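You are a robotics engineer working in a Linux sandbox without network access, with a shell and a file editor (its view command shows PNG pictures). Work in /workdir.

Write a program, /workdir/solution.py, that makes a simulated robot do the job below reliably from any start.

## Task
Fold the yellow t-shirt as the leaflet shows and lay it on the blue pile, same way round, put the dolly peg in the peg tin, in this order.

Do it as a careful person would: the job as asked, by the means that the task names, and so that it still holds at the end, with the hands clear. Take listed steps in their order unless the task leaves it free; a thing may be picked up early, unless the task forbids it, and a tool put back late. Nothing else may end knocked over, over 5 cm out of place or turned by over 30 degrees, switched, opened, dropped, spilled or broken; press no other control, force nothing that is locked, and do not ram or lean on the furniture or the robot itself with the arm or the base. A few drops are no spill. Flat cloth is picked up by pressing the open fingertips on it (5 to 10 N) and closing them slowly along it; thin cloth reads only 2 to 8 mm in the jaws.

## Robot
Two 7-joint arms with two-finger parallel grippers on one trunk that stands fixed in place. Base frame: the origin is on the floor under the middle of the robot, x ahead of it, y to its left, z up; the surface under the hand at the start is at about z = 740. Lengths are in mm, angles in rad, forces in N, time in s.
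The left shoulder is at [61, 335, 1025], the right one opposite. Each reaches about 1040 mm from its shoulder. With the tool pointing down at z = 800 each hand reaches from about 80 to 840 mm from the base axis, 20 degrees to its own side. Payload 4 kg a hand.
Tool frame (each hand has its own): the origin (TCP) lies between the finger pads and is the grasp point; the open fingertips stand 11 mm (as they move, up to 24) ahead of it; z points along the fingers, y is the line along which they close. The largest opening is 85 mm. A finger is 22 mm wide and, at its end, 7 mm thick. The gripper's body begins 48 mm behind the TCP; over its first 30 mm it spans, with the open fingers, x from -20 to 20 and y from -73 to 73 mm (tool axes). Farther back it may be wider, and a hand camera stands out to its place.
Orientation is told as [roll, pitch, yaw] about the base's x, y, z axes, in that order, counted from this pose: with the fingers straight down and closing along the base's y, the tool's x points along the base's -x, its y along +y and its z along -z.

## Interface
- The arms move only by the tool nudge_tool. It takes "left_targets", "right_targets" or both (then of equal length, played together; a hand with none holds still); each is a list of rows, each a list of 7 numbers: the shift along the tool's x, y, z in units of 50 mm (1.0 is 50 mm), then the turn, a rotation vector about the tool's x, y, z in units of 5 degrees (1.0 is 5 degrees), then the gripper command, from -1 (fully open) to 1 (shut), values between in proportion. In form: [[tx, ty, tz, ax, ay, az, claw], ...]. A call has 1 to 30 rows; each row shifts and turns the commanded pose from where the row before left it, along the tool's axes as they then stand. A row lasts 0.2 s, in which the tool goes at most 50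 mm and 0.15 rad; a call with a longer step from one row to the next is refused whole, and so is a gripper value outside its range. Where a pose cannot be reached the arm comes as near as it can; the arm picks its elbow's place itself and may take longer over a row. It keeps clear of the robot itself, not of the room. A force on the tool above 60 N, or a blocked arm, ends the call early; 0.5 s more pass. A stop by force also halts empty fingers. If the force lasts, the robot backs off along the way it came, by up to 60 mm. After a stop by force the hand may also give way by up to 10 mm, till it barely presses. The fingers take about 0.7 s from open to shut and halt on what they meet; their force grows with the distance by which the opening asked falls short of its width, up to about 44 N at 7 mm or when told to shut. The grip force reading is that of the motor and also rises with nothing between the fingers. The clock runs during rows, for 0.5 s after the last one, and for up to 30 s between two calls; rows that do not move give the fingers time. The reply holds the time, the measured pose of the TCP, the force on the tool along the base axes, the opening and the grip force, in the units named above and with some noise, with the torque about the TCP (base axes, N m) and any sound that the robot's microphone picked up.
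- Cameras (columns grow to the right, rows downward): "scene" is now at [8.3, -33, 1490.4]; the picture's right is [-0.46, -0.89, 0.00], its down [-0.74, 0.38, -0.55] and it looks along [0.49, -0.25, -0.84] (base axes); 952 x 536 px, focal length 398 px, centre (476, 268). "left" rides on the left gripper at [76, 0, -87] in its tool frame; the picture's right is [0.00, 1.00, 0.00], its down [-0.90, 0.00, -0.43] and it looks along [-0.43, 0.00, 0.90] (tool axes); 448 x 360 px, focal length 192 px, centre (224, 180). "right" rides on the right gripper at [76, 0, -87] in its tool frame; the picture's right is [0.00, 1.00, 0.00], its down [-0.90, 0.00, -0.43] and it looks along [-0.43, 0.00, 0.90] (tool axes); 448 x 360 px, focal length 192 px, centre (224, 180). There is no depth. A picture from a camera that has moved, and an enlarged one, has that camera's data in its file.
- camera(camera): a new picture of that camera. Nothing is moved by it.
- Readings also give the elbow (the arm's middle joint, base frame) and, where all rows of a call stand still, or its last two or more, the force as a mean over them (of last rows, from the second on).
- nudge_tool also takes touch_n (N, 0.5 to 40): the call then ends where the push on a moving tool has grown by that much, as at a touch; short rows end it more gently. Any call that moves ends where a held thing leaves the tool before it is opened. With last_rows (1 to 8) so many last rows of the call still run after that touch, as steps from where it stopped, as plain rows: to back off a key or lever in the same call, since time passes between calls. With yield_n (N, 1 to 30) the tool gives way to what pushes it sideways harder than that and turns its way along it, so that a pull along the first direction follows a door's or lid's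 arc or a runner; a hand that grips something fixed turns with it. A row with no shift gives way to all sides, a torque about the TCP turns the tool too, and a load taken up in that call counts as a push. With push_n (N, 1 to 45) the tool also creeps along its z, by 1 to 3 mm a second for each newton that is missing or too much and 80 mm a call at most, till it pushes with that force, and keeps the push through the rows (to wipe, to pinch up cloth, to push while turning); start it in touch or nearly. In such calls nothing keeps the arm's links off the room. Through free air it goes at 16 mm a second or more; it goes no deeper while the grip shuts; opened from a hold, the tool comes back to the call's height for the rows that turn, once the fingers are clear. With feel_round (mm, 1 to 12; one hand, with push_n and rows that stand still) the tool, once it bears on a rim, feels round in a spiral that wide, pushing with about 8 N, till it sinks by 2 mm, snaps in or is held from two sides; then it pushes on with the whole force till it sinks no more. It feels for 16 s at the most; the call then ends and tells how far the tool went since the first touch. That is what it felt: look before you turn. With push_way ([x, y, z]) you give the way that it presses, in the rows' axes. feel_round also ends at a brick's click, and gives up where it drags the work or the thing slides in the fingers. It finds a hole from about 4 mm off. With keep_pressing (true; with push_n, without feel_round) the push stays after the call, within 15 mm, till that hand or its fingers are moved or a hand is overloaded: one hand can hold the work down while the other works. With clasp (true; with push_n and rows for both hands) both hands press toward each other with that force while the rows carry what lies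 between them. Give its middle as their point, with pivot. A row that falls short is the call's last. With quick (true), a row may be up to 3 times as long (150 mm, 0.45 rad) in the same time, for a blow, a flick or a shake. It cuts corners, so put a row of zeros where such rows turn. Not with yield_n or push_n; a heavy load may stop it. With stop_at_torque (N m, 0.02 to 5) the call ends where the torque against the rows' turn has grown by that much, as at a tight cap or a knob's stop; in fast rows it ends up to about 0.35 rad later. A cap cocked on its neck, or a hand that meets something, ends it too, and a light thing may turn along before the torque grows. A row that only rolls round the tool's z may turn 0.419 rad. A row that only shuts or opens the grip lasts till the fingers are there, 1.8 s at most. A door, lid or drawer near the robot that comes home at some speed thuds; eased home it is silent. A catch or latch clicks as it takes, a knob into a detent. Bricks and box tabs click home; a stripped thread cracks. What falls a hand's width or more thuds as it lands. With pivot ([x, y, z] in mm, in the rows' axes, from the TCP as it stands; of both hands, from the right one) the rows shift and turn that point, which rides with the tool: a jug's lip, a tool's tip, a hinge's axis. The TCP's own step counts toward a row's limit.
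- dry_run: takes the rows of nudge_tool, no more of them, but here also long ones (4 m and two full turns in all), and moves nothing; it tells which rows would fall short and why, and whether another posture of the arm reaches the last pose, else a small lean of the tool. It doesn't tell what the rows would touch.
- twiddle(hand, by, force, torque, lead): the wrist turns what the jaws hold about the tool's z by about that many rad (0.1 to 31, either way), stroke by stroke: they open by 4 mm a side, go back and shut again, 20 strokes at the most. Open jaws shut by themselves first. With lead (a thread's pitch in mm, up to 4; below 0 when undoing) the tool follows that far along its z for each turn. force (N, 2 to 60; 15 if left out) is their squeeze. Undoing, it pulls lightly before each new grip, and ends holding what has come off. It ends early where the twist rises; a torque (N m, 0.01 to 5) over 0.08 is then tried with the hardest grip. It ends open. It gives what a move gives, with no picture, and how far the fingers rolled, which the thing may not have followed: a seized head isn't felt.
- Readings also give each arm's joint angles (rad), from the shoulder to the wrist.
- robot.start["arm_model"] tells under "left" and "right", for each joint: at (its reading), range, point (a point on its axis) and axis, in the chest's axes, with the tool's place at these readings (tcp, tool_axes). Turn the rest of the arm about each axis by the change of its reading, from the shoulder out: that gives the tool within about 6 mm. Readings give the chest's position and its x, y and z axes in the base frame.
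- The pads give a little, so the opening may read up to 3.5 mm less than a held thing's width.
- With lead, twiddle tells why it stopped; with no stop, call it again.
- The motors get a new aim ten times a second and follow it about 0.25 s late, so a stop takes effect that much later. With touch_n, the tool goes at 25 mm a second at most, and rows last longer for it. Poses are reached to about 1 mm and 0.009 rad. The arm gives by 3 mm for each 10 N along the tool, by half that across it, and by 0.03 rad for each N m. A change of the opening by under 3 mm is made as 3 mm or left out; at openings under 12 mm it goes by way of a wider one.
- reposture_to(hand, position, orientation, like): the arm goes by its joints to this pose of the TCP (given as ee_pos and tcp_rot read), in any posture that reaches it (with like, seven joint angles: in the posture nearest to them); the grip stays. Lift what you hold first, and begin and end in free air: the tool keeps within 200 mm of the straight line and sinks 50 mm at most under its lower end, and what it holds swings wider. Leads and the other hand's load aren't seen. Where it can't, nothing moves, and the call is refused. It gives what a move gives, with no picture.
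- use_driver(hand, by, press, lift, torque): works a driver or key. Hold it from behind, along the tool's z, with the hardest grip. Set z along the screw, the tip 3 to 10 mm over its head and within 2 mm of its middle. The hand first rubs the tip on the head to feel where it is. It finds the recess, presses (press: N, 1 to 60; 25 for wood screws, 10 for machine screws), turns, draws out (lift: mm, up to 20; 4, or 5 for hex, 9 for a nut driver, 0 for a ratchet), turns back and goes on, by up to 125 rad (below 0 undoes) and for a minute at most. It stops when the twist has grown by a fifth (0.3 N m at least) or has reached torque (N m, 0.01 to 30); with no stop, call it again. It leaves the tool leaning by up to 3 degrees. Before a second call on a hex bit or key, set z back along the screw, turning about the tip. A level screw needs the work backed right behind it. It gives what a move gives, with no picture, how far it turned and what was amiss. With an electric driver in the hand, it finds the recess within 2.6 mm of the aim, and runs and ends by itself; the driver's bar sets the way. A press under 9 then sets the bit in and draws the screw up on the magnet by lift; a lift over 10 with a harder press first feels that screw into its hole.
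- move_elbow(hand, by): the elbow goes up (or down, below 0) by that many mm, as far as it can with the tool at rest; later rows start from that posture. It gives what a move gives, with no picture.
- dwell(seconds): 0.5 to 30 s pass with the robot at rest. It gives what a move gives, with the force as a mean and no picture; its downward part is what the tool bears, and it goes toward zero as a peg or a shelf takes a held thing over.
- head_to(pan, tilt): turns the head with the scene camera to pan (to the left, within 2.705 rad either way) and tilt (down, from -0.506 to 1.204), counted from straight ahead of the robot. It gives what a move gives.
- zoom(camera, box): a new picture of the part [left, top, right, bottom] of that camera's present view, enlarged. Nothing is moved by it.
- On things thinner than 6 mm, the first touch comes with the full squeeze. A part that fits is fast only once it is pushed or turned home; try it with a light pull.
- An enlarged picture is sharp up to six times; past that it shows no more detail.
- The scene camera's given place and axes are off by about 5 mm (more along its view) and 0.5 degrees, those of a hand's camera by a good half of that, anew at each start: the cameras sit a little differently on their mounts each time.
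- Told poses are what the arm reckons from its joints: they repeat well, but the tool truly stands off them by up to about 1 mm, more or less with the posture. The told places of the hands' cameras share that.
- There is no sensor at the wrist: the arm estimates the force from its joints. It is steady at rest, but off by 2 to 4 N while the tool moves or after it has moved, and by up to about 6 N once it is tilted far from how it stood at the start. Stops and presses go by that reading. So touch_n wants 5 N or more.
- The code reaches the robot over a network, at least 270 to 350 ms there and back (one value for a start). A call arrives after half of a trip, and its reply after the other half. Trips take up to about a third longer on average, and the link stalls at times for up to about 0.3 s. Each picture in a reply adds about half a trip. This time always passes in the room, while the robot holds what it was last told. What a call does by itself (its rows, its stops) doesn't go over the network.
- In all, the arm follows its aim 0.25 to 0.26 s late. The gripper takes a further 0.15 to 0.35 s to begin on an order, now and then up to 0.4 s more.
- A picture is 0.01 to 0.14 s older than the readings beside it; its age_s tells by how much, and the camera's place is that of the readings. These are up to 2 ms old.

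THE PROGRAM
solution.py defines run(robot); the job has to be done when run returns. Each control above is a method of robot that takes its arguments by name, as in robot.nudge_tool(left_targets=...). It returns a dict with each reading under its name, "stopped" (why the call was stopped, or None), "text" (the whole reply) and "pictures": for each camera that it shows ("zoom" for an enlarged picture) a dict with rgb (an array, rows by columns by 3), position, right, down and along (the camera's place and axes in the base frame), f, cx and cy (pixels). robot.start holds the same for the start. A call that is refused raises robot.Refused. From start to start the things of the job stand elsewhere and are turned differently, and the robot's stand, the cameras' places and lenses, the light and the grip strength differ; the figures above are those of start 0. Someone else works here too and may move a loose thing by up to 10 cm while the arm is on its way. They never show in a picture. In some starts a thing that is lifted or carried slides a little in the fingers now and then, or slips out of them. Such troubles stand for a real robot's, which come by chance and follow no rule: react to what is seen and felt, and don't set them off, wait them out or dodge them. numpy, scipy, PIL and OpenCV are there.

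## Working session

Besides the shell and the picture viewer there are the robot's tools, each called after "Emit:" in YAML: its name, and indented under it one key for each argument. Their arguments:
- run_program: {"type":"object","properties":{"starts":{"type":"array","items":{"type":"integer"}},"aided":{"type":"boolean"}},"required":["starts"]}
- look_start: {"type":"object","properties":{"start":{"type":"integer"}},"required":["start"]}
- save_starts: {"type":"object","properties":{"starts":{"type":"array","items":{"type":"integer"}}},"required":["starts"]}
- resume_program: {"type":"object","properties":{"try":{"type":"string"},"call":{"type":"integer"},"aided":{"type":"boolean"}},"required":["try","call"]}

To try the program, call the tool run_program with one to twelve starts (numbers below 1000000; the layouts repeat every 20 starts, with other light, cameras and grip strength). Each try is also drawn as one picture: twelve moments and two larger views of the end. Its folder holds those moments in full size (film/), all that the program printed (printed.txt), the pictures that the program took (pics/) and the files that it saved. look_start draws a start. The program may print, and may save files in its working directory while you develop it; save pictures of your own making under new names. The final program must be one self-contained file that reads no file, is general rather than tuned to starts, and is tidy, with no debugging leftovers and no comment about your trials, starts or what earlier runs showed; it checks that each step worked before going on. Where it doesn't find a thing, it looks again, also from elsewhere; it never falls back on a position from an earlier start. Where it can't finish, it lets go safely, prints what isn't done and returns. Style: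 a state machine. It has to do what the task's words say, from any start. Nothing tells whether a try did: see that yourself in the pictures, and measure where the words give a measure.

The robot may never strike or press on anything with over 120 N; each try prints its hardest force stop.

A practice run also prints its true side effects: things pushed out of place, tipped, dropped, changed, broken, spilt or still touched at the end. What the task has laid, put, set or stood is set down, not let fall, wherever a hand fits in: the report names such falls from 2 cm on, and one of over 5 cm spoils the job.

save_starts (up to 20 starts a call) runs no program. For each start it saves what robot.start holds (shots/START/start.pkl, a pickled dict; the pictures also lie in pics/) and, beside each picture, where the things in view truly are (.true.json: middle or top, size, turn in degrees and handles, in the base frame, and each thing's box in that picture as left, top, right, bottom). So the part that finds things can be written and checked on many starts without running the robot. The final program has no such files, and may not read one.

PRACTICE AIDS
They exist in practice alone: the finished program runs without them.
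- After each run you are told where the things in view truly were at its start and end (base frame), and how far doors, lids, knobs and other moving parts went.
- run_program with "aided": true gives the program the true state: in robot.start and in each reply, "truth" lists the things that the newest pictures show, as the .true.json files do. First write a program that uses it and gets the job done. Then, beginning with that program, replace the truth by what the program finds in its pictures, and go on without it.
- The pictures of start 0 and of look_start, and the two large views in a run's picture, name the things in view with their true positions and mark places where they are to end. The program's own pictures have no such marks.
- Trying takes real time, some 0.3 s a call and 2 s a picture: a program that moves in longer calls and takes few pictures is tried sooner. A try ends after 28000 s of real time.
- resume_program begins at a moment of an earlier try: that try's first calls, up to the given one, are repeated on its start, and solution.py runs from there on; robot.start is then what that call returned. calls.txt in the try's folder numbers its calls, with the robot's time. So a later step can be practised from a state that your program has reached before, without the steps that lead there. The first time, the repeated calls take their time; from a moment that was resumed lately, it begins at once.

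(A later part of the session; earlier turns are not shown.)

View /workdir/tmp/a.png

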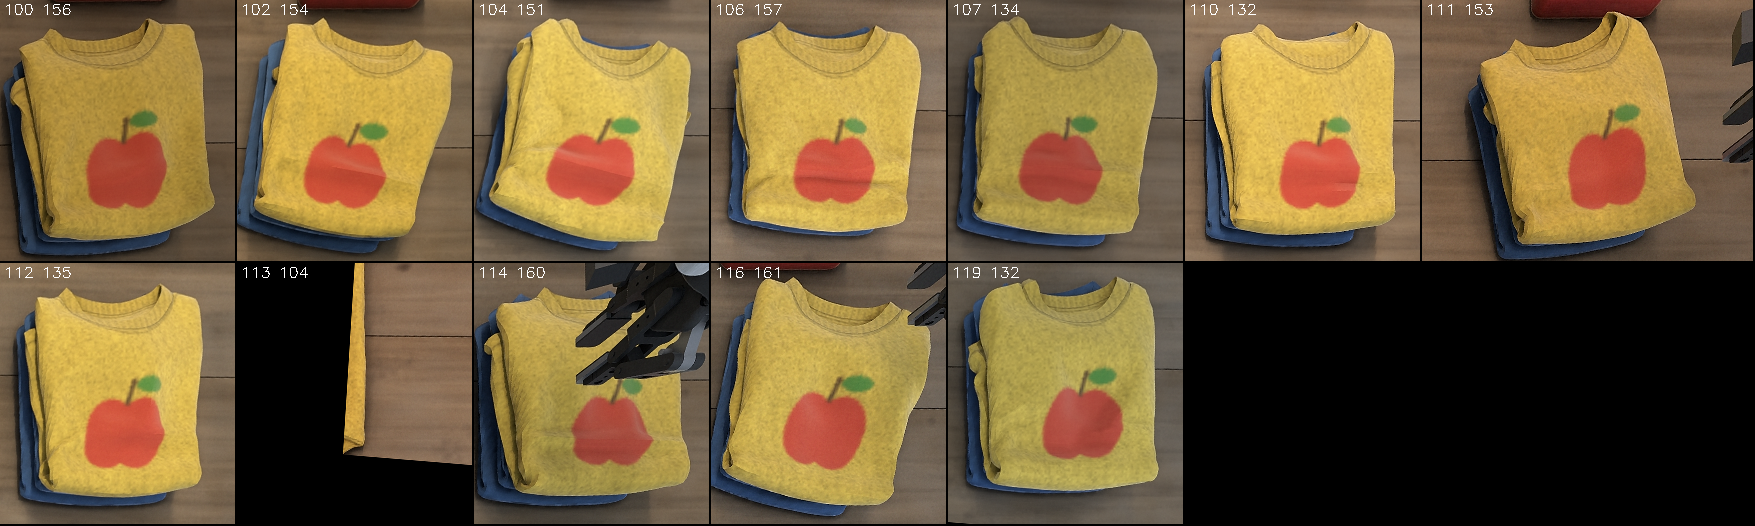

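```bash
cd /workdir && wc -l core.py && cat core.py
```

```text
1111 core.py
"""Fold the yellow t-shirt as the leaflet shows, lay it on the blue pile, put the peg in the tin.

Lengths are in mm and angles in degrees, in the robot's base frame.
"""
from collections import Counter, namedtuple
from contextlib import suppress
from enum import Enum

import cv2
import numpy as np
from scipy.optimize import least_squares
from scipy.spatial import cKDTree
from scipy.spatial.transform import Rotation

# The things.
TABLE = 740.0
CLOTH = TABLE + 3
PILE_TOP = TABLE + 42
TIN_FLOOR, TIN_RIM, TIN_WIDTH = TABLE + 4, TABLE + 35, 75.0
FOLDED_WIDTH, FOLDED_LENGTH = 180.0, 220.0      # from the leaflet
TOLERANCE = 17.0                                # from the leaflet

# The robot.
SIDE = {"left": 1, "right": -1}
OTHER = {"left": "right", "right": "left"}
FINGERS_DOWN = np.diag([-1.0, 1.0, -1.0])
TCP_TO_TIP, WRIST_TO_TIP = 23.5, 333.0
MIN_STRETCH, MAX_STRETCH = 268.0, 712.0         # from shoulder to wrist
HEAD_PAN, HEAD_TILT = -0.08, 1.06               # rad
ROWS_PER_CALL = 30

# How cloth is pinched: the inner fingertip stands `depth` inside the edge.
Pinch = namedtuple("Pinch", "depth opening force")
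SHOULDER_PINCH = Pinch(30, 38, 7)
SIDE_PINCH = Pinch(29, 33, 7)
HEM_PINCH = Pinch(28, 36, 7)
BUNDLE_PINCH = Pinch(40, 50, 9)

# How it is folded.
SHOULDER_GRIP = 145.0                           # from the shirt's middle line
SLEEVE_TURN, HEM_TURN = 103.0, 109.0            # the hands swing round these lines
HEM_FOLD = 21.0                                 # and round this one, past half the shirt's length
LAY_END = 21.0                                  # the hands end this far inside the pile's edge
LAY_DRAG = 27.0                                 # the collar lands this far out and is drawn in
BUNDLE_YAW = {"left": 90.0, "right": -270.0}    # both hand cameras on the side of the pile
PEG_GRIP = 5.0                                  # fingertips above the peg's underside
ATTEMPTS = 4


class Trouble(Exception):
    """A step did not go as it should."""


class FellShort(Trouble):
    """An arm could not reach a pose."""


# ---------------------------------------------------------------- plane geometry

Box = namedtuple("Box", "centre angle length width")


def unit(angle):
    return np.array([np.cos(np.radians(angle)), np.sin(np.radians(angle))])


def bearing(vector):
    return float(np.degrees(np.arctan2(vector[1], vector[0])))


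def wrap(angle, about=0.0, period=360.0):
    return (angle - about + period / 2) % period - period / 2 + about


def distance(a, b):
    return float(np.linalg.norm(np.asarray(a) - b))


def mirrored(vector, normal):
    return vector - 2 * (vector @ normal) * normal


def bounding_box(points):
    centre, size, angle = cv2.minAreaRect(points.astype("f4"))
    angle += 90 * (size[1] > size[0])
    return Box(np.array(centre), wrap(angle, period=180), max(size), min(size))


def ends_of(box):
    return box.centre + np.outer([-0.5, 0.5], box.length * unit(box.angle))


def normals(outline):
    along = np.roll(outline, -5, 0) - np.roll(outline, 5, 0)
    along /= np.maximum(np.linalg.norm(along, axis=1, keepdims=True), 1e-6)
    normal = np.c_[along[:, 1], -along[:, 0]]
    return normal if np.sum((outline - outline.mean(0)) * normal) > 0 else -normal


def edge_near(outline, point):
    """The outline's point next to `point`, and the direction that leads out there."""
    nearest = np.argmin(np.linalg.norm(outline - point, axis=1))
    around = outline[np.linalg.norm(outline - outline[nearest], axis=1) < 18]
    centre = around.mean(0)
    out = np.linalg.svd(around - centre)[2][1]
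    out *= np.sign(out @ normals(outline)[nearest])
    return outline[nearest] + out * ((centre - outline[nearest]) @ out), bearing(out)


class Shape:
    """An outline in its own frame: u runs along `angle`, v to the left of it."""

    def __init__(self, outline, angle):
        self.outline, self.angle = outline, angle
        self.eu, self.ev = unit(angle), unit(angle + 90)
        self.u, self.v = outline @ self.eu, outline @ self.ev
        self.area = cv2.contourArea(outline.astype("f4"))

    def at(self, u, v):
        return u * self.eu + v * self.ev

    def side(self, u0, u1, sign):
        """v as a line in u, along the left (1) or right (-1) edge."""
        return self._fit(self.u, self.v, u0, u1, sign)

    def end(self, v0, v1, sign):
        """u as a line in v, along the front (1) or back (-1) edge."""
        return self._fit(self.v, self.u, v0, v1, sign)

    @staticmethod
    def _fit(a, b, a0, a1, sign):
        x = np.linspace(a0, a1, 30)
        y = np.array([sign * np.max(sign * b[abs(a - t) < 1.5], initial=-1e4) for t in x])
        i, j = np.triu_indices(30, 8)
        slope = np.median((y[j] - y[i]) / (x[j] - x[i]))
        return np.poly1d([slope, np.median(y - slope * x)])


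class Garment(Shape):
    """A shape squared to its straight sides; u runs from the collar to the `foot`."""

    def __init__(self, outline, angle, straight=(200, 40), square_to=(1, -1)):
        for _ in range(4):
            super().__init__(outline, angle)
            top = np.percentile(self.u, 92)
            self.edge = {s: self.side(top - straight[0], top - straight[1], s) for s in (1, -1)}
            angle += np.degrees(np.arctan(np.mean([self.edge[s][1] for s in square_to])))
        self.waist = top - np.mean(straight)
        self.middle = np.mean([edge(self.waist) for edge in self.edge.values()])
        self.half = self.edge[1](self.waist) - self.middle
        self.foot = self.end(self.middle - 0.75 * self.half, self.middle + 0.75 * self.half, 1)
        self.collar = self.u.min()
        self.length = self.foot(self.middle) - self.collar

    def between_sides(self, u0, u1):
        u = (u0 + u1) / 2
        return self.at(u, (self.side(u0, u1, 1)(u) + self.side(u0, u1, -1)(u)) / 2)


class Bundle(Garment):
    """A folded shirt."""

    def __init__(self, outline, angle):
        super().__init__(outline, angle, straight=(170, 25))
        self.centre = self.at(self.collar + self.length / 2, self.middle)

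    def collar_is_back(self):
        """The neckline makes that end hollow."""
        back = self.end(self.middle - 20, self.middle + 20, -1)(self.middle) - self.u.min()
        front = self.u.max() - self.end(self.middle - 20, self.middle + 20, 1)(self.middle)
        return back > front


# ---------------------------------------------------------------- poses of a hand
# A pose is [x, y, z of the fingertips, yaw, lean toward x, lean toward y, opening].

def pose(xy, z, yaw, lean=(0, 0), opening=0.0):
    return np.array([xy[0], xy[1], z, yaw, lean[0], lean[1], opening], float)


def alter(p, shift=(0, 0), up=0.0, z=None, lean=None, opening=None):
    return pose(p[:2] + shift, (p[2] if z is None else z) + up, p[3],
                p[4:6] if lean is None else lean, p[6] if opening is None else opening)


def leaning(lean):
    return Rotation.from_rotvec([-lean[1], lean[0], 0], degrees=True).as_matrix()


def axes(p):
    return leaning(p[4:6]) @ Rotation.from_euler("z", p[3], degrees=True).as_matrix() @ FINGERS_DOWN


def tcp(p):
    return p[:3] - TCP_TO_TIP * axes(p)[:, 2]


def pose_from_axes(tip, tool, yaw_about, opening):
    back = -tool[:, 2]
    tilt = np.degrees(np.arccos(np.clip(back[2], -1, 1)))
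    lean = tilt * back[:2] / max(np.linalg.norm(back[:2]), 1e-9)
    upright = leaning(lean).T @ tool @ FINGERS_DOWN
    return pose(tip, tip[2], wrap(bearing(upright[:, 0]), yaw_about), lean, opening)


def tipped(p, lean):
    """The pose tilted as a whole about its fingertips."""
    return pose_from_axes(p[:3], leaning(lean) @ axes(p), p[3], p[6])


def shoulder(hand):
    return np.array([61.0, 335.0 * SIDE[hand], 1025.0])


def arm_vector(hand, p):
    return p[:3] - WRIST_TO_TIP * axes(p)[:, 2] - shoulder(hand)


def stretch(hand, p):
    return np.linalg.norm(arm_vector(hand, p))


def reachable(hand, p, along=None):
    """The pose, leant as little as is needed to bring the wrist within the arm's range."""
    if MIN_STRETCH <= stretch(hand, p) <= MAX_STRETCH:
        return p
    if along is None:
        along = unit(bearing(arm_vector(hand, p)))
    nearest = []
    for extra in np.arange(0.5, 55, 0.5):
        for sign in (1, -1):
            q = alter(p, lean=p[4:6] + sign * extra * along)
            miss = max(MIN_STRETCH - stretch(hand, q), stretch(hand, q) - MAX_STRETCH)
            if miss <= 0:
                return q
            nearest.append((miss + 0.3 * extra, q))
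    return min(nearest, key=lambda item: item[0])[1]


def rest_pose(hand):
    return pose((400, SIDE[hand] * 500), TABLE + 140, SIDE[hand] * 90, opening=30)


def corner_drop(lean):
    """How far a leaning fingertip's lower corner is below its middle."""
    return 11 * np.sin(np.radians(lean))


def on_cloth(p, clearance=3.0):
    """The pose lowered till the lower corner of a fingertip is just above the table."""
    return alter(p, z=TABLE + clearance + corner_drop(np.linalg.norm(p[4:6])))


def pinch_pose(hand, edge, outward, yaw_about, pinch, lean=0.0):
    """Open fingertips astride the cloth's edge, leaning along that edge only."""
    along = unit(outward + 90)
    if along @ (shoulder(hand)[:2] - edge) < 0:
        along = -along
    centre = edge - unit(outward) * (pinch.depth - pinch.opening / 2)
    p = pose(centre, TABLE + 5, wrap(outward - 90, yaw_about, 180), along * lean, pinch.opening)
    return on_cloth(reachable(hand, p, along))


def arc(start, end, steps):
    """Poses that take a flap of cloth over its fold line, slack enough not to pull on it."""
    height = 0.38 * distance(start[:2], end[:2])
    path = []
    for t in np.arange(1, steps + 1) / steps:
        p = start + (end - start) * t
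        p[:2] = start[:2] + (end - start)[:2] * (1 - np.cos(np.pi * t)) / 2
        path.append(alter(p, up=height * np.sin(np.pi * t), opening=0))
    return path


# ---------------------------------------------------------------- the arms

class Arms:
    """Moves both hands through poses; raises Trouble where they do not get there."""

    def __init__(self, robot):
        self.robot, self.reading = robot, robot.start
        self.now = {}
        self.trail = None           # the way that pinched cloth has come
        for hand, side in SIDE.items():
            azimuth = bearing(self.reading[hand + "_ee_pos"] - shoulder(hand))
            twist = np.degrees(self.reading[hand + "_joint angles"][6])
            self.now[hand] = self.measured(hand, azimuth + side * (180 - twist), min(self.width(hand), 85))

    def width(self, hand):
        return self.reading[hand + "_width"]

    def frame(self, hand):
        turn = Rotation.from_euler("xyz", self.reading[hand + "_tcp_rot"]).as_matrix()
        return np.array(self.reading[hand + "_ee_pos"], float), turn @ FINGERS_DOWN

    def measured(self, hand, yaw_about, opening):
        place, tool = self.frame(hand)
        return pose_from_axes(place + TCP_TO_TIP * tool[:, 2], tool, yaw_about, opening)

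    def rows(self, hand, path):
        place, tool = self.frame(hand)
        rows = []
        for p in path:
            turn = Rotation.from_matrix(tool.T @ axes(p)).as_rotvec(degrees=True)
            grip = np.clip(1 - 2 * p[6] / 85, -1, 1)
            rows.append([float(x) for x in (*(tool.T @ (tcp(p) - place) / 50), *(turn / 5), grip)])
            place, tool = tcp(p), axes(p)
        return rows

    def send(self, paths, **options):
        """One call. Tells what kept the hands from the paths' ends, if anything did."""
        targets = {hand + "_targets": self.rows(hand, path) for hand, path in paths.items()}
        self.reading = self.robot.nudge_tool(**targets, **options)
        leeway = 30 if "push_n" in options else 12
        short = any(distance(self.frame(hand)[0], tcp(path[-1])) > leeway for hand, path in paths.items())
        why = self.reading["stopped"] or ("a hand fell short" if short else None)
        for hand, path in paths.items():
            p = path[-1]
            if why:
                p = min(path, key=lambda q: distance(self.frame(hand)[0], tcp(q)))
                p = self.measured(hand, p[3], p[6])
            self.now[hand] = p
        return why

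    def play(self, paths, **options):
        count = max(len(path) for path in paths.values())
        for first in range(0, count, ROWS_PER_CALL):
            why = self.send({h: path[first:first + ROWS_PER_CALL] for h, path in paths.items()}, **options)
            if why:
                raise Trouble(why) if self.reading["stopped"] else FellShort(why)

    def plan(self, keys, step=46.0):
        """Rows through the key poses, in step for both hands and within the limits of a row."""
        paths = {hand: [self.now[hand]] for hand in keys}
        start = {hand: self.now[hand] for hand in keys}
        for i in range(max(len(poses) for poses in keys.values())):
            goal = {hand: poses[min(i, len(poses) - 1)] for hand, poses in keys.items()}
            gaps = {hand: goal[hand] - start[hand] for hand in keys}
            least = max(max(np.linalg.norm(g[:3]) / step, np.linalg.norm(g[3:6]) / 7.8) for g in gaps.values())
            for count in range(max(1, int(np.ceil(least))), 150):
                legs = {hand: [reachable(hand, start[hand] + gap * j / count) for j in range(count + 1)]
                        for hand, gap in gaps.items()}
                if all(distance(tcp(a), tcp(b)) < 48
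                       and Rotation.from_matrix(axes(a).T @ axes(b)).magnitude() < 0.14
                       for leg in legs.values() for a, b in zip(leg, leg[1:])):
                    break
            for hand in keys:
                paths[hand] += legs[hand][1:]
            start = goal
        return {hand: path[1:] for hand, path in paths.items()}

    def move(self, keys, step=46.0):
        self.play(self.plan(keys, step))

    def move_roughly(self, keys):
        """For empty hands that only have to get away: each goes as far as its arm allows."""
        try:
            self.move(keys)
        except FellShort:
            for hand, poses in keys.items():
                with suppress(FellShort):
                    self.move({hand: [alter(self.now[hand], z=poses[-1][2], opening=poses[-1][6])]})

    def touch_down(self, hand, z):
        """Sinks toward z till something is felt; gives the height reached."""
        self.send(self.plan({hand: [alter(self.now[hand], z=z)]}, step=5), touch_n=8)
        return self.frame(hand)[0][2] - TCP_TO_TIP

    def grip(self, hand, opening):
        self.play({hand: [alter(self.now[hand], opening=opening)] * 5})

    def pinch(self, hands, pinch):
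        """Presses the fingertips on the cloth, closes them slowly along it and eases off the table."""
        shares = (1, 1, 0.8, 0.6, 0.4, 0.2, 0, 0)
        self.play({hand: [alter(self.now[hand], opening=pinch.opening * share) for share in shares]
                   for hand in hands}, push_n=pinch.force)
< truncated lines 379-826 >
...outline)
        self.measure_spread_shirt(hand_views)
        arms.move({hand: [p] for hand, p in self.shoulder_pinches().items()})
        arms.pinch(SIDE, SHOULDER_PINCH)

        shirt, (x, y) = self.shirt, self.place
        half = distance(arms.now["left"][:2], arms.now["right"][:2]) / 2 + 6
        aside = (shirt.at(shirt.foot(shirt.middle), shirt.middle)[1] - y) / 2

        def both(*keys):
            return {hand: [pose((x + ahead, y + left + side * half), TABLE + height, side * 90, (-pitch, -side * roll))
                           for ahead, left, height, pitch, roll in keys] for hand, side in SIDE.items()}

        swing = both((300, aside, 300, 20, 5), (350, 0, 435, 45, 5), (490, 0, 435, 60, 5))
        arms.carry({hand: [alter(arms.now[hand], 25 * shirt.eu, up=50)] + swing[hand] for hand in SIDE}, step=42)
        arms.carry(both((445, 0, 385, 55, 5), (250, 0, 195, 35, 5), (85, 0, 35, 20, 2.5), (55, 0, 10, 20, 0)), step=30)
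        let_go = {hand: alter(p, opening=30) for hand, p in arms.now.items()}
        arms.release({hand: [p, alter(p, (-20, 0), up=25), alter(p, z=TABLE + 120)] for hand, p in let_go.items()})
        arms.withdraw()

        self.spread = self.look_at_shirt(Garment, CLOTH, self.place + (shirt.length / 2, 0))
        if shows_print(eyes.last, self.spread.outline) or self.spread.area < 0.8 * shirt.area:
            raise Trouble("it does not lie spread out face down")
        return State.FOLD_RIGHT

    def fold_right(self):
        self.fold_side(-1)
        return State.FOLD_LEFT

    def fold_left(self):
        self.fold_side(1)
        return State.FOLD_HEM

    def fold_side(self, side):
        """One hand takes the sleeve and the other the hem's corner, and they swing inward."""
        arms = self.arms
        hem_hand = "left" if side > 0 else "right"
        sleeve_hand = OTHER[hem_hand]
        shirt, middle = self.squared(self.look_at_shirt(Garment, CLOTH))
        out = side * shirt.ev

        v = side * (np.max(side * shirt.v) - 30)
        sleeve, sleeve_out = edge_near(shirt.outline, shirt.at(shirt.end(v - 3, v + 3, -1)(v), v))
        u = shirt.foot(middle + side * 130) - 24
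        corner = shirt.at(u, shirt.side(u - 70, u, side)(u))
        outward = {sleeve_hand: wrap(sleeve_out, shirt.angle + side * 90), hem_hand: shirt.angle + side * 90}
        poses = {sleeve_hand: pinch_pose(sleeve_hand, sleeve, sleeve_out, -side * 150, SIDE_PINCH, lean=25),
                 hem_hand: pinch_pose(hem_hand, corner, outward[hem_hand], 0, SIDE_PINCH, lean=8)}
        overhang = {hand: poses[hand][:2] @ out - side * middle - line
                    for hand, line in ((sleeve_hand, SLEEVE_TURN), (hem_hand, HEM_TURN))}
        hands = [hand for hand in SIDE if overhang[hand] > 5]

        if hands:
            arms.move({hand: [alter(poses[hand], -out * 200 * (hand == sleeve_hand), z=TABLE + 90)] for hand in hands})
            self.eyes.check_unmoved(shirt.outline)
            arms.move({hand: [alter(poses[hand], z=TABLE + 45), poses[hand]] for hand in hands})
            arms.pinch(hands, SIDE_PINCH)
            paths, ways = {}, {}
            for hand in hands:
                p = poses[hand]
                ways[hand] = mirrored(unit(outward[hand]), out)
                if hand == hem_hand:
                    lean, height = 40 * ways[hand] + mirrored(p[4:6], out), 14
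                else:
                    # Close to the trunk, a stronger lean would bring the elbow against the neck.
                    lean = np.interp(p[0], [300, 440], [19, 35]) * ways[hand] - 10 * out
                    height = 16 if side > 0 else 12
                yaw = p[3] - 2 * (outward[hand] - outward[hem_hand])
                paths[hand] = arc(p, pose(p[:2] - 2 * overhang[hand] * out, TABLE + height, yaw, lean), 16)
            arms.carry(paths)
            self.slip_off(ways)
            arms.withdraw(last=hem_hand)

        outline = self.look_at_shirt(Garment, CLOTH).outline
        width = FOLDED_WIDTH if side > 0 else (FOLDED_WIDTH + np.ptp(self.spread.v)) / 2
        if np.ptp(outline @ shirt.ev) > width + 2.5 * TOLERANCE:
            raise Trouble("that side still sticks out")

    def squared(self, shirt):
        """The shirt squared to its left edge while that is unfolded, else to its right; and its middle line."""
        side, half = (1, self.spread.half) if shirt.half > 0.67 * self.spread.half else (-1, FOLDED_WIDTH / 2)
        if shirt.half < 0.93 * self.spread.half:
            shirt = Garment(shirt.outline, shirt.angle, square_to=(side,))
        return shirt, shirt.edge[side](shirt.waist) - side * half

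    def slip_off(self, ways):
        """Opens the fingers and draws them off the cloth's edge, each along its way."""
        keys = {}
        for hand, way in ways.items():
            p = alter(reachable(hand, self.arms.now[hand]), 4 * way, up=7, opening=22)
            keys[hand] = [p, alter(p, 25 * way, up=14), alter(p, 35 * way, up=100)]
        self.arms.release(keys)

    def fold_hem(self):
        arms = self.arms
        strip = self.look_at_shirt(Garment, CLOTH + 3)
        if strip.length > 1.5 * FOLDED_LENGTH:
            poses = {}
            for hand, side in SIDE.items():
                v = strip.middle + side * (strip.half - 20)
                poses[hand] = pinch_pose(hand, strip.at(strip.foot(v), v), strip.angle, side * 270, HEM_PINCH, lean=4)
            arms.move({hand: [alter(p, SIDE[hand] * 30 * strip.ev, z=TABLE + 70)] for hand, p in poses.items()})
            self.eyes.check_unmoved(strip.outline, CLOTH + 3)
            arms.move({hand: [alter(p, z=TABLE + 35), p] for hand, p in poses.items()})
            arms.pinch(SIDE, HEM_PINCH)
            hem = strip.collar + strip.length
            angle = bearing(strip.between_sides(hem - 70, hem - 15)
                            - strip.between_sides(strip.collar + 45, strip.collar + 105))
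            axis, fold = unit(angle), strip.at(strip.collar + strip.length / 2 + HEM_FOLD, strip.middle)
            flat = {hand: pose(fold + mirrored(p[:2] - fold, axis), TABLE + 24, p[3] + 2 * (angle - strip.angle), p[4:6])
                    for hand, p in poses.items()}
            for pitch in range(35, -1, -5):
                ends = {hand: tipped(p, -axis * pitch) for hand, p in flat.items()}
                if all(stretch(hand, p) > MIN_STRETCH + 5 for hand, p in ends.items()):
                    break
            arms.carry({hand: arc(poses[hand], ends[hand], 22) for hand in SIDE})
            self.slip_off({hand: -axis for hand in SIDE})
            arms.withdraw()
        if self.look_at_shirt(Bundle, TABLE + 14).length > FOLDED_LENGTH + 3 * TOLERANCE:
            raise Trouble("the hem is not at the collar")
        return State.LAY_ON_PILE

    def over_pile(self, hand, grip, roll, key):
        """A pose over the pile; `key` is the way from its near edge, the height and the pitch."""
        pile, (ahead, height, pitch) = self.pile, key
        xy = pile.at(pile.foot(pile.middle) - ahead, pile.middle - SIDE[hand] * grip)
        z = PILE_TOP + height + corner_drop(roll)
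        p = pose(xy, z, BUNDLE_YAW[hand] + pile.angle - 180, -pile.ev * SIDE[hand] * roll)
        return tipped(p, pile.eu * pitch)

    def plan_laying(self, grip, length):
        """The keys of the laying, and for each hand the least roll with which it reaches them all."""
        def reaches(hand, roll):
            return all(MIN_STRETCH + 7 < stretch(hand, self.over_pile(hand, grip, roll, key)) < MAX_STRETCH
                       for key in keys)

        landing = LAY_END + length + LAY_DRAG
        for pitch, most in ((15, 35), (20, 40), (30, 45), (40, 45), (45, 50), (50, 55), (55, 60)):
            for last in (10, 0, -10, -20, 20):
                keys = [(landing + 5, length + 32, pitch), (landing, length - 3, pitch),
                        (LAY_END + 50, 38, last), (LAY_END + 10, 17, last), (LAY_END, 14, last)]
                choices = {"left": range(20, most + 1, 5), "right": range(15, 31, 5)}
                rolls = {hand: next((roll for roll in choices[hand] if reaches(hand, roll)), None) for hand in SIDE}
                if None not in rolls.values():
                    return keys, rolls
        raise Trouble("the pile is out of reach")

    def lay_on_pile(self):
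        """Hangs the bundle by its fold, lands its collar end on the pile and lays it toward the robot."""
        arms, eyes = self.arms, self.eyes
        self.pile = eyes.search("pile", find_pile)
        bundle = self.look_at_shirt(Bundle, TABLE + 14)
        grip = bundle.half - 28
        length = bundle.foot(bundle.middle) - bundle.end(bundle.middle - grip, bundle.middle + grip, -1)(bundle.middle)
        keys, rolls = self.plan_laying(grip, length)
        poses = {}
        for hand, side in SIDE.items():
            v = bundle.middle + side * grip
            xy = bundle.at(bundle.foot(v) - BUNDLE_PINCH.depth + BUNDLE_PINCH.opening / 2, v)
            lean = side * rolls[hand] * bundle.ev
            p = on_cloth(pose(xy, 0, BUNDLE_YAW[hand] + bundle.angle, lean, BUNDLE_PINCH.opening), 8)
            poses[hand] = tipped(p, 10 * bundle.eu)     # the outer finger down to the table
        arms.move({hand: [alter(p, SIDE[hand] * 30 * bundle.ev, z=TABLE + 80)] for hand, p in poses.items()})
        eyes.check_unmoved(bundle.outline, TABLE + 14)
        arms.move({hand: [alter(p, z=TABLE + 50), p] for hand, p in poses.items()})
        arms.pinch(SIDE, BUNDLE_PINCH)
        arms.carry({hand: [alter(p, -40 * bundle.eu, z=z) for z in (TABLE + 110, PILE_TOP + keys[0][1])]
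                    for hand, p in arms.now.items()}, step=35)

        pile = find_pile(eyes.look())
        if pile and distance(pile.centre, self.pile.centre) > 12:
            self.pile = pile
        paths = {hand: [self.over_pile(hand, grip, rolls[hand], key) for key in keys] for hand in SIDE}
        arms.carry({hand: path[:1] for hand, path in paths.items()}, step=35, settle=6)
        arms.carry({hand: path[1:] for hand, path in paths.items()}, step=20)
        arms.release({hand: [alter(p, up=up, opening=40) for up in (3, 45, 100)] for hand, p in arms.now.items()})
        return State.CHECK_PILE

    def check_pile(self):
        self.arms.move({"left": [alter(rest_pose("left"), (0, -150), up=20)]})
        self.arms.rest()
        shirt, pile = self.eyes.search("folded shirt", find_shirt_on_pile), self.pile
        laid = Shape(shirt.outline, pile.angle)
        gaps = [np.percentile(mine, share) - np.percentile(theirs, share)
                for mine, theirs in ((laid.u, pile.u), (laid.v, pile.v)) for share in (3, 97)]
        if np.max(np.abs(gaps)) > 1.5 * TOLERANCE:
            print(f"Not done: an edge of the shirt lies {np.max(np.abs(gaps)):.0f} mm off the pile's.")
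        return State.LOOK_FOR_PEG

    # -------- the peg

    def search_peg(self):
        def plausible(centre):
            return all(distance(centre, place) > 30 for place in self.no_peg_at)

        try:
            return self.eyes.search("peg", lambda view: find_peg(view, plausible))
        except Trouble:
            self.no_peg_at.clear()
            raise

    def clear_peg(self):
        wish = self.place + (0.75 * self.shirt.length, 310)
        barred = self.swept_by_shirt(GRID)
        self.shift_peg(self.eyes.search("free place", lambda view: find_free_spot(view, wish, barred)))
        return State.SURVEY

    def look_for_peg(self):
        self.peg = self.search_peg()
        tin = self.tin = self.eyes.search("tin", find_tin)
        offsets = ends_of(self.peg) - tin.centre
        if (np.all(abs(offsets @ unit(tin.angle)) < tin.length / 2 + 5)
                and np.all(abs(offsets @ unit(tin.angle + 90)) < tin.width / 2 + 5)):
            return State.DONE
        within_reach = stretch("right", pose(self.peg.centre, TABLE + 70, 0)) < MAX_STRETCH - 30
        return State.PEG_TO_TIN if within_reach else State.PASS_PEG

    def pass_peg(self):
        wish = self.spread.outline.mean(0)
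        self.shift_peg(self.eyes.search("free place", lambda view: find_free_spot(view, wish)))
        return State.LOOK_FOR_PEG

    def holds_peg(self):
        return 9 < self.arms.width(self.peg_hand) < 24

    def pick_peg(self, hand):
        """Hovers over the peg till the hand's camera finds it where it was expected, then takes it."""
        arms, peg = self.arms, self.peg

        def over(box, height):
            easy = bearing(box.centre - shoulder(hand)[:2]) + SIDE[hand] * 115
            return pose(box.centre, TABLE + height, wrap(box.angle, easy, 180), opening=46)

        arms.move({hand: [over(peg, 110)]})
        for _ in range(ATTEMPTS):
            arms.move({hand: [over(peg, 60)]})
            expected = peg
            peg = find_peg(self.eyes.look(hand), lambda centre: distance(centre, expected.centre) < 130)
            if peg is None:
                self.no_peg_at.append(expected.centre)
                raise Trouble("the peg is not under the hand")
            if distance(peg.centre, expected.centre) < 12:
                break
        p = over(peg, 28)
        p[3] = wrap(p[3], arms.now[hand][3], 180)
        arms.move({hand: [p]})
        if arms.touch_down(hand, TABLE + PEG_GRIP) > TABLE + PEG_GRIP + 7:
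            raise Trouble("the fingers met something above the table")
        self.peg_hand, self.no_peg_at = hand, []
        arms.grip(hand, 0)
        self.carry_peg([alter(arms.now[hand], z=TABLE + 30)])

    def carry_peg(self, keys):
        self.arms.move({self.peg_hand: keys}, step=30)
        if not self.holds_peg():
            raise Trouble("the peg is not in the hand")

    def set_peg_down(self, floor):
        arms, hand = self.arms, self.peg_hand
        if arms.touch_down(hand, floor + PEG_GRIP - 4) > floor + PEG_GRIP + 14:
            raise Trouble("the peg met something on its way down")
        arms.grip(hand, 28)
        self.peg_hand = None
        arms.move({hand: [alter(arms.now[hand], z=TABLE + 140)]})
        arms.rest(hand)

    def shift_peg(self, spot):
        self.pick_peg("left")
        self.carry_peg([pose(spot, TABLE + 30, 90)])
        self.set_peg_down(TABLE)

    def peg_to_tin(self):
        """Carries the peg low, round the pile, and stands it lengthwise in the tin."""
        tin = self.tin
        self.pick_peg("right")
        beside = self.pile.outline[:, 1].max() + 110
        yaw = wrap(tin.angle, -90, 180)
        lane = (tin.centre[0], max(beside, tin.centre[1] + 200))
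        self.carry_peg([pose((self.arms.now["right"][0], max(lane[1], self.arms.now["right"][1])), TABLE + 30, yaw),
                        pose(lane, TABLE + 30, yaw), pose(lane, TIN_RIM + 20, yaw)])
        tin = find_tin(self.eyes.look()) or tin
        self.carry_peg([pose(tin.centre, TIN_RIM + 20, wrap(tin.angle, yaw, 180))])
        self.set_peg_down(TIN_FLOOR)
        return State.LOOK_FOR_PEG


def run(robot):
    Job(robot).run()
```

```bash
cd /workdir && cat dev/patch.py mk.sh var.sh; ls; ls tmp dev; ls runs 2>/dev/null | tail -30
```

```text
# ======== development patch
import builtins, time, pickle, traceback, sys
_LOG=open('log.txt','a'); _T0=time.time()
def print(*a,**k): builtins.print(*a,file=_LOG,flush=True)
np.set_printoptions(precision=1,suppress=True)
def _tag():
    f=sys._getframe(2); n=[]
    while f:
        if f.f_code.co_name not in('send','play','move','_send','run','<lambda>','_w','<module>'): n.append(f.f_code.co_name)
        if f.f_code.co_name=='run': break
        f=f.f_back
    return '<'.join(n[:3])
_send0=Arms.send
def _send(s,paths,**kw):
    tag=_tag()
    if hasattr(s.robot,'gaps') and isinstance(s.robot.gaps,dict): s.robot.tag=tag
    why=_send0(s,paths,**kw); l=s.reading
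    ex=[x for x in l['text'].split('\n') if x and not x.startswith(('left_','right_','time','chest','head','truth','hardest','stops so')) and 'joints allow' not in x]
    if ex or why: print('   TEXT',tag,why,ex)
    print(tag,'t=%.1f real=%.0f'%(l['time'],time.time()-_T0),*['\n    %s %s tip%s F%s w%.1f g%.1f j%s'%(h[0],s.now[h],s.measured(h,0,0)[:3],l[h+'_ft_force'],l[h+'_width'],l[h+'_grip_force'],list(np.round(l[h+'_joint angles'],2).tolist())) for h in SIDE])
    return why
Arms.send=_send
_rp0=Arms.reposture
def _rp(s,h):
    ok=_rp0(s,h)
    if not ok: print('NOREPOSTURE',h,s.now[h])
    return ok
Arms.reposture=_rp
for _s in State:
    if _s is State.DONE: continue
    def _mk(name,f):
        def _w(self):
            print('STATE',name,'t=%.0f'%self.arms.reading['time'])
            try: return f(self)
            except Exception as e:
                if not isinstance(e,Trouble): print(traceback.format_exc())
                raise
        return _w
    setattr(Job,_s.name.lower(),_mk(_s.name,getattr(Job,_s.name.lower())))
_las0=Job.look_at_shirt
def _las(s,kind,z,centre=None):
    g0=g=_las0(s,kind,z,centre); m=g.middle
    if s.spread and g.half>110: g,m=s.squared(g)
    print('SHAPE a %.1f mid %.0f w %.0f len %.0f area %.0f | L %.0f %.0f R %.0f %.0f'%(g.angle,g.middle,2*g.half,g.length,g.area/1000,*[sg*(g.side(u-30,u+30,sg)(u)-m) for sg in(1,-1) for u in(g.collar+80,g.collar+g.length-50)]))
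    return g0
Job.look_at_shirt=_las
for _n in('with_hands_raised','with_head_turned','with_hand_cameras'):
    def _mk(name,f):
        def _w(self,find): print('SEARCH',name); return f(self,find)
        return _w
    setattr(Eyes,_n,_mk(_n,getattr(Eyes,_n)))
class _Spy:
    def __init__(s,r): s.__dict__['r']=r
    def __getattr__(s,n):
        f=getattr(s.r,n)
        if n not in('camera','zoom'): return f
        def g(**k):
            o=f(**k)
            for t in o.get('truth',[]):
                if t['name'] in('yellow t-shirt','dolly peg'): print('TRUTH',{k:t[k] for k in t if k not in('box','size')})
            return o
        return g
def which(robot):
    key=tuple(robot.start['left_ee_pos'][:2])
    L={0:(531.1,113.4),1:(486.5,242.2),2:(514.7,173.2),3:(433.0,153.6),4:(451.7,83.8),5:(457.5,45.8),6:(554.2,293.8),7:(492.3,230.4),8:(465.8,280.9),9:(509.9,187.6),10:(523.5,346.0),11:(509.1,188.6),12:(491.5,233.4),13:(470.1,272.6),14:(375.3,25.2),15:(548.2,304.2),16:(512.1,181.5),17:(423.5,178.8),18:(505.1,199.8),19:(497.9,219.0)}
    return min(L,key=lambda k:np.hypot(L[k][0]-key[0],L[k][1]-key[1]))
VARIANTS={}
def run(robot):
    V=VARIANTS.get(which(robot),{}); print('VARIANT',V); globals().update(V)
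    job=Job(_Spy(robot)); job.run(); print('END t=%.0f'%job.arms.reading['time'])
    pickle.dump(job.eyes.fix,open('fix.pkl','wb'))
    if job.pile:
        job.eyes.look(); job.eyes.look_closely(job.pile.centre+(60,0),200)
def resumed(robot,fix):
    robot.start.setdefault('pictures',{})
    for h in SIDE: robot.start['pictures'].setdefault(h,dict(right=[1,0,0],down=[0,1,0],along=[0,0,1],position=[0,0,0],cx=0,cy=0))
    job=Job(_Spy(robot)); job.eyes.fix['scene']=np.array(fix); job.eyes.look(); job.spread=Garment(find_shirt(job.eyes.scene),0); return job
_rel0=Arms.release
def _rel(s,keys):
    tag=_tag()
    def look(w):
        if hasattr(s.robot,'r') and 'lay_on' in tag:
            for t in s.robot.r.camera(camera='scene').get('truth',[]):
                if t['name']=='yellow t-shirt': print('NECK',w,t['neck'],t['centre'])
    look('before'); _rel0(s,keys); look('after')
Arms.release=_rel
#!/bin/bash
cat core.py dev/patch.py ${1:+dev/$1.py} > solution.py; python3 -m py_compile solution.py; date
#!/bin/bash
# var.sh exp run_dir "dict(...)"
./mk.sh $1 >/dev/null; python3 -c "import pickle;print('FIX=',pickle.load(open('runs/$2/fix.pkl','rb'))['scene'].tolist())" >> solution.py; echo "VAR=$3" >> solution.py
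__pycache__
core.py
dev
mk.sh
old
pics
runs
shots
solution.py
start0
tmp
var.sh
dev:
b1.py
l1.py
patch.py
r1.py

tmp:
a.png
cands.pkl
d1.py
d2.py
d3.py
d4.py
d5.py
ev.py
fake.py
fin.py
hang.py
hang2.py
kin.py
leaf.png
log.txt
m0.png
m1.png
m2.png
m3.png
m4.png
mime.py
mont.py
pegset.py
pegv.py
r.png
rect.py
sing.py
sing2.py
skew.py
state.pkl
sweep.py
tcal.py
tinset.py
top.py
v.py
w.py
015_start78
015_start79
016_start74
017_start74
018_start74
019_start74
020_start80
020_start81
020_start83
020_start85
020_start86
020_start88
020_start89
020_start93
020_start94
020_start95
020_start96
020_start98
021_start100
021_start102
021_start104
021_start106
021_start107
021_start110
021_start111
021_start112
021_start113
021_start114
021_start116
021_start119
```

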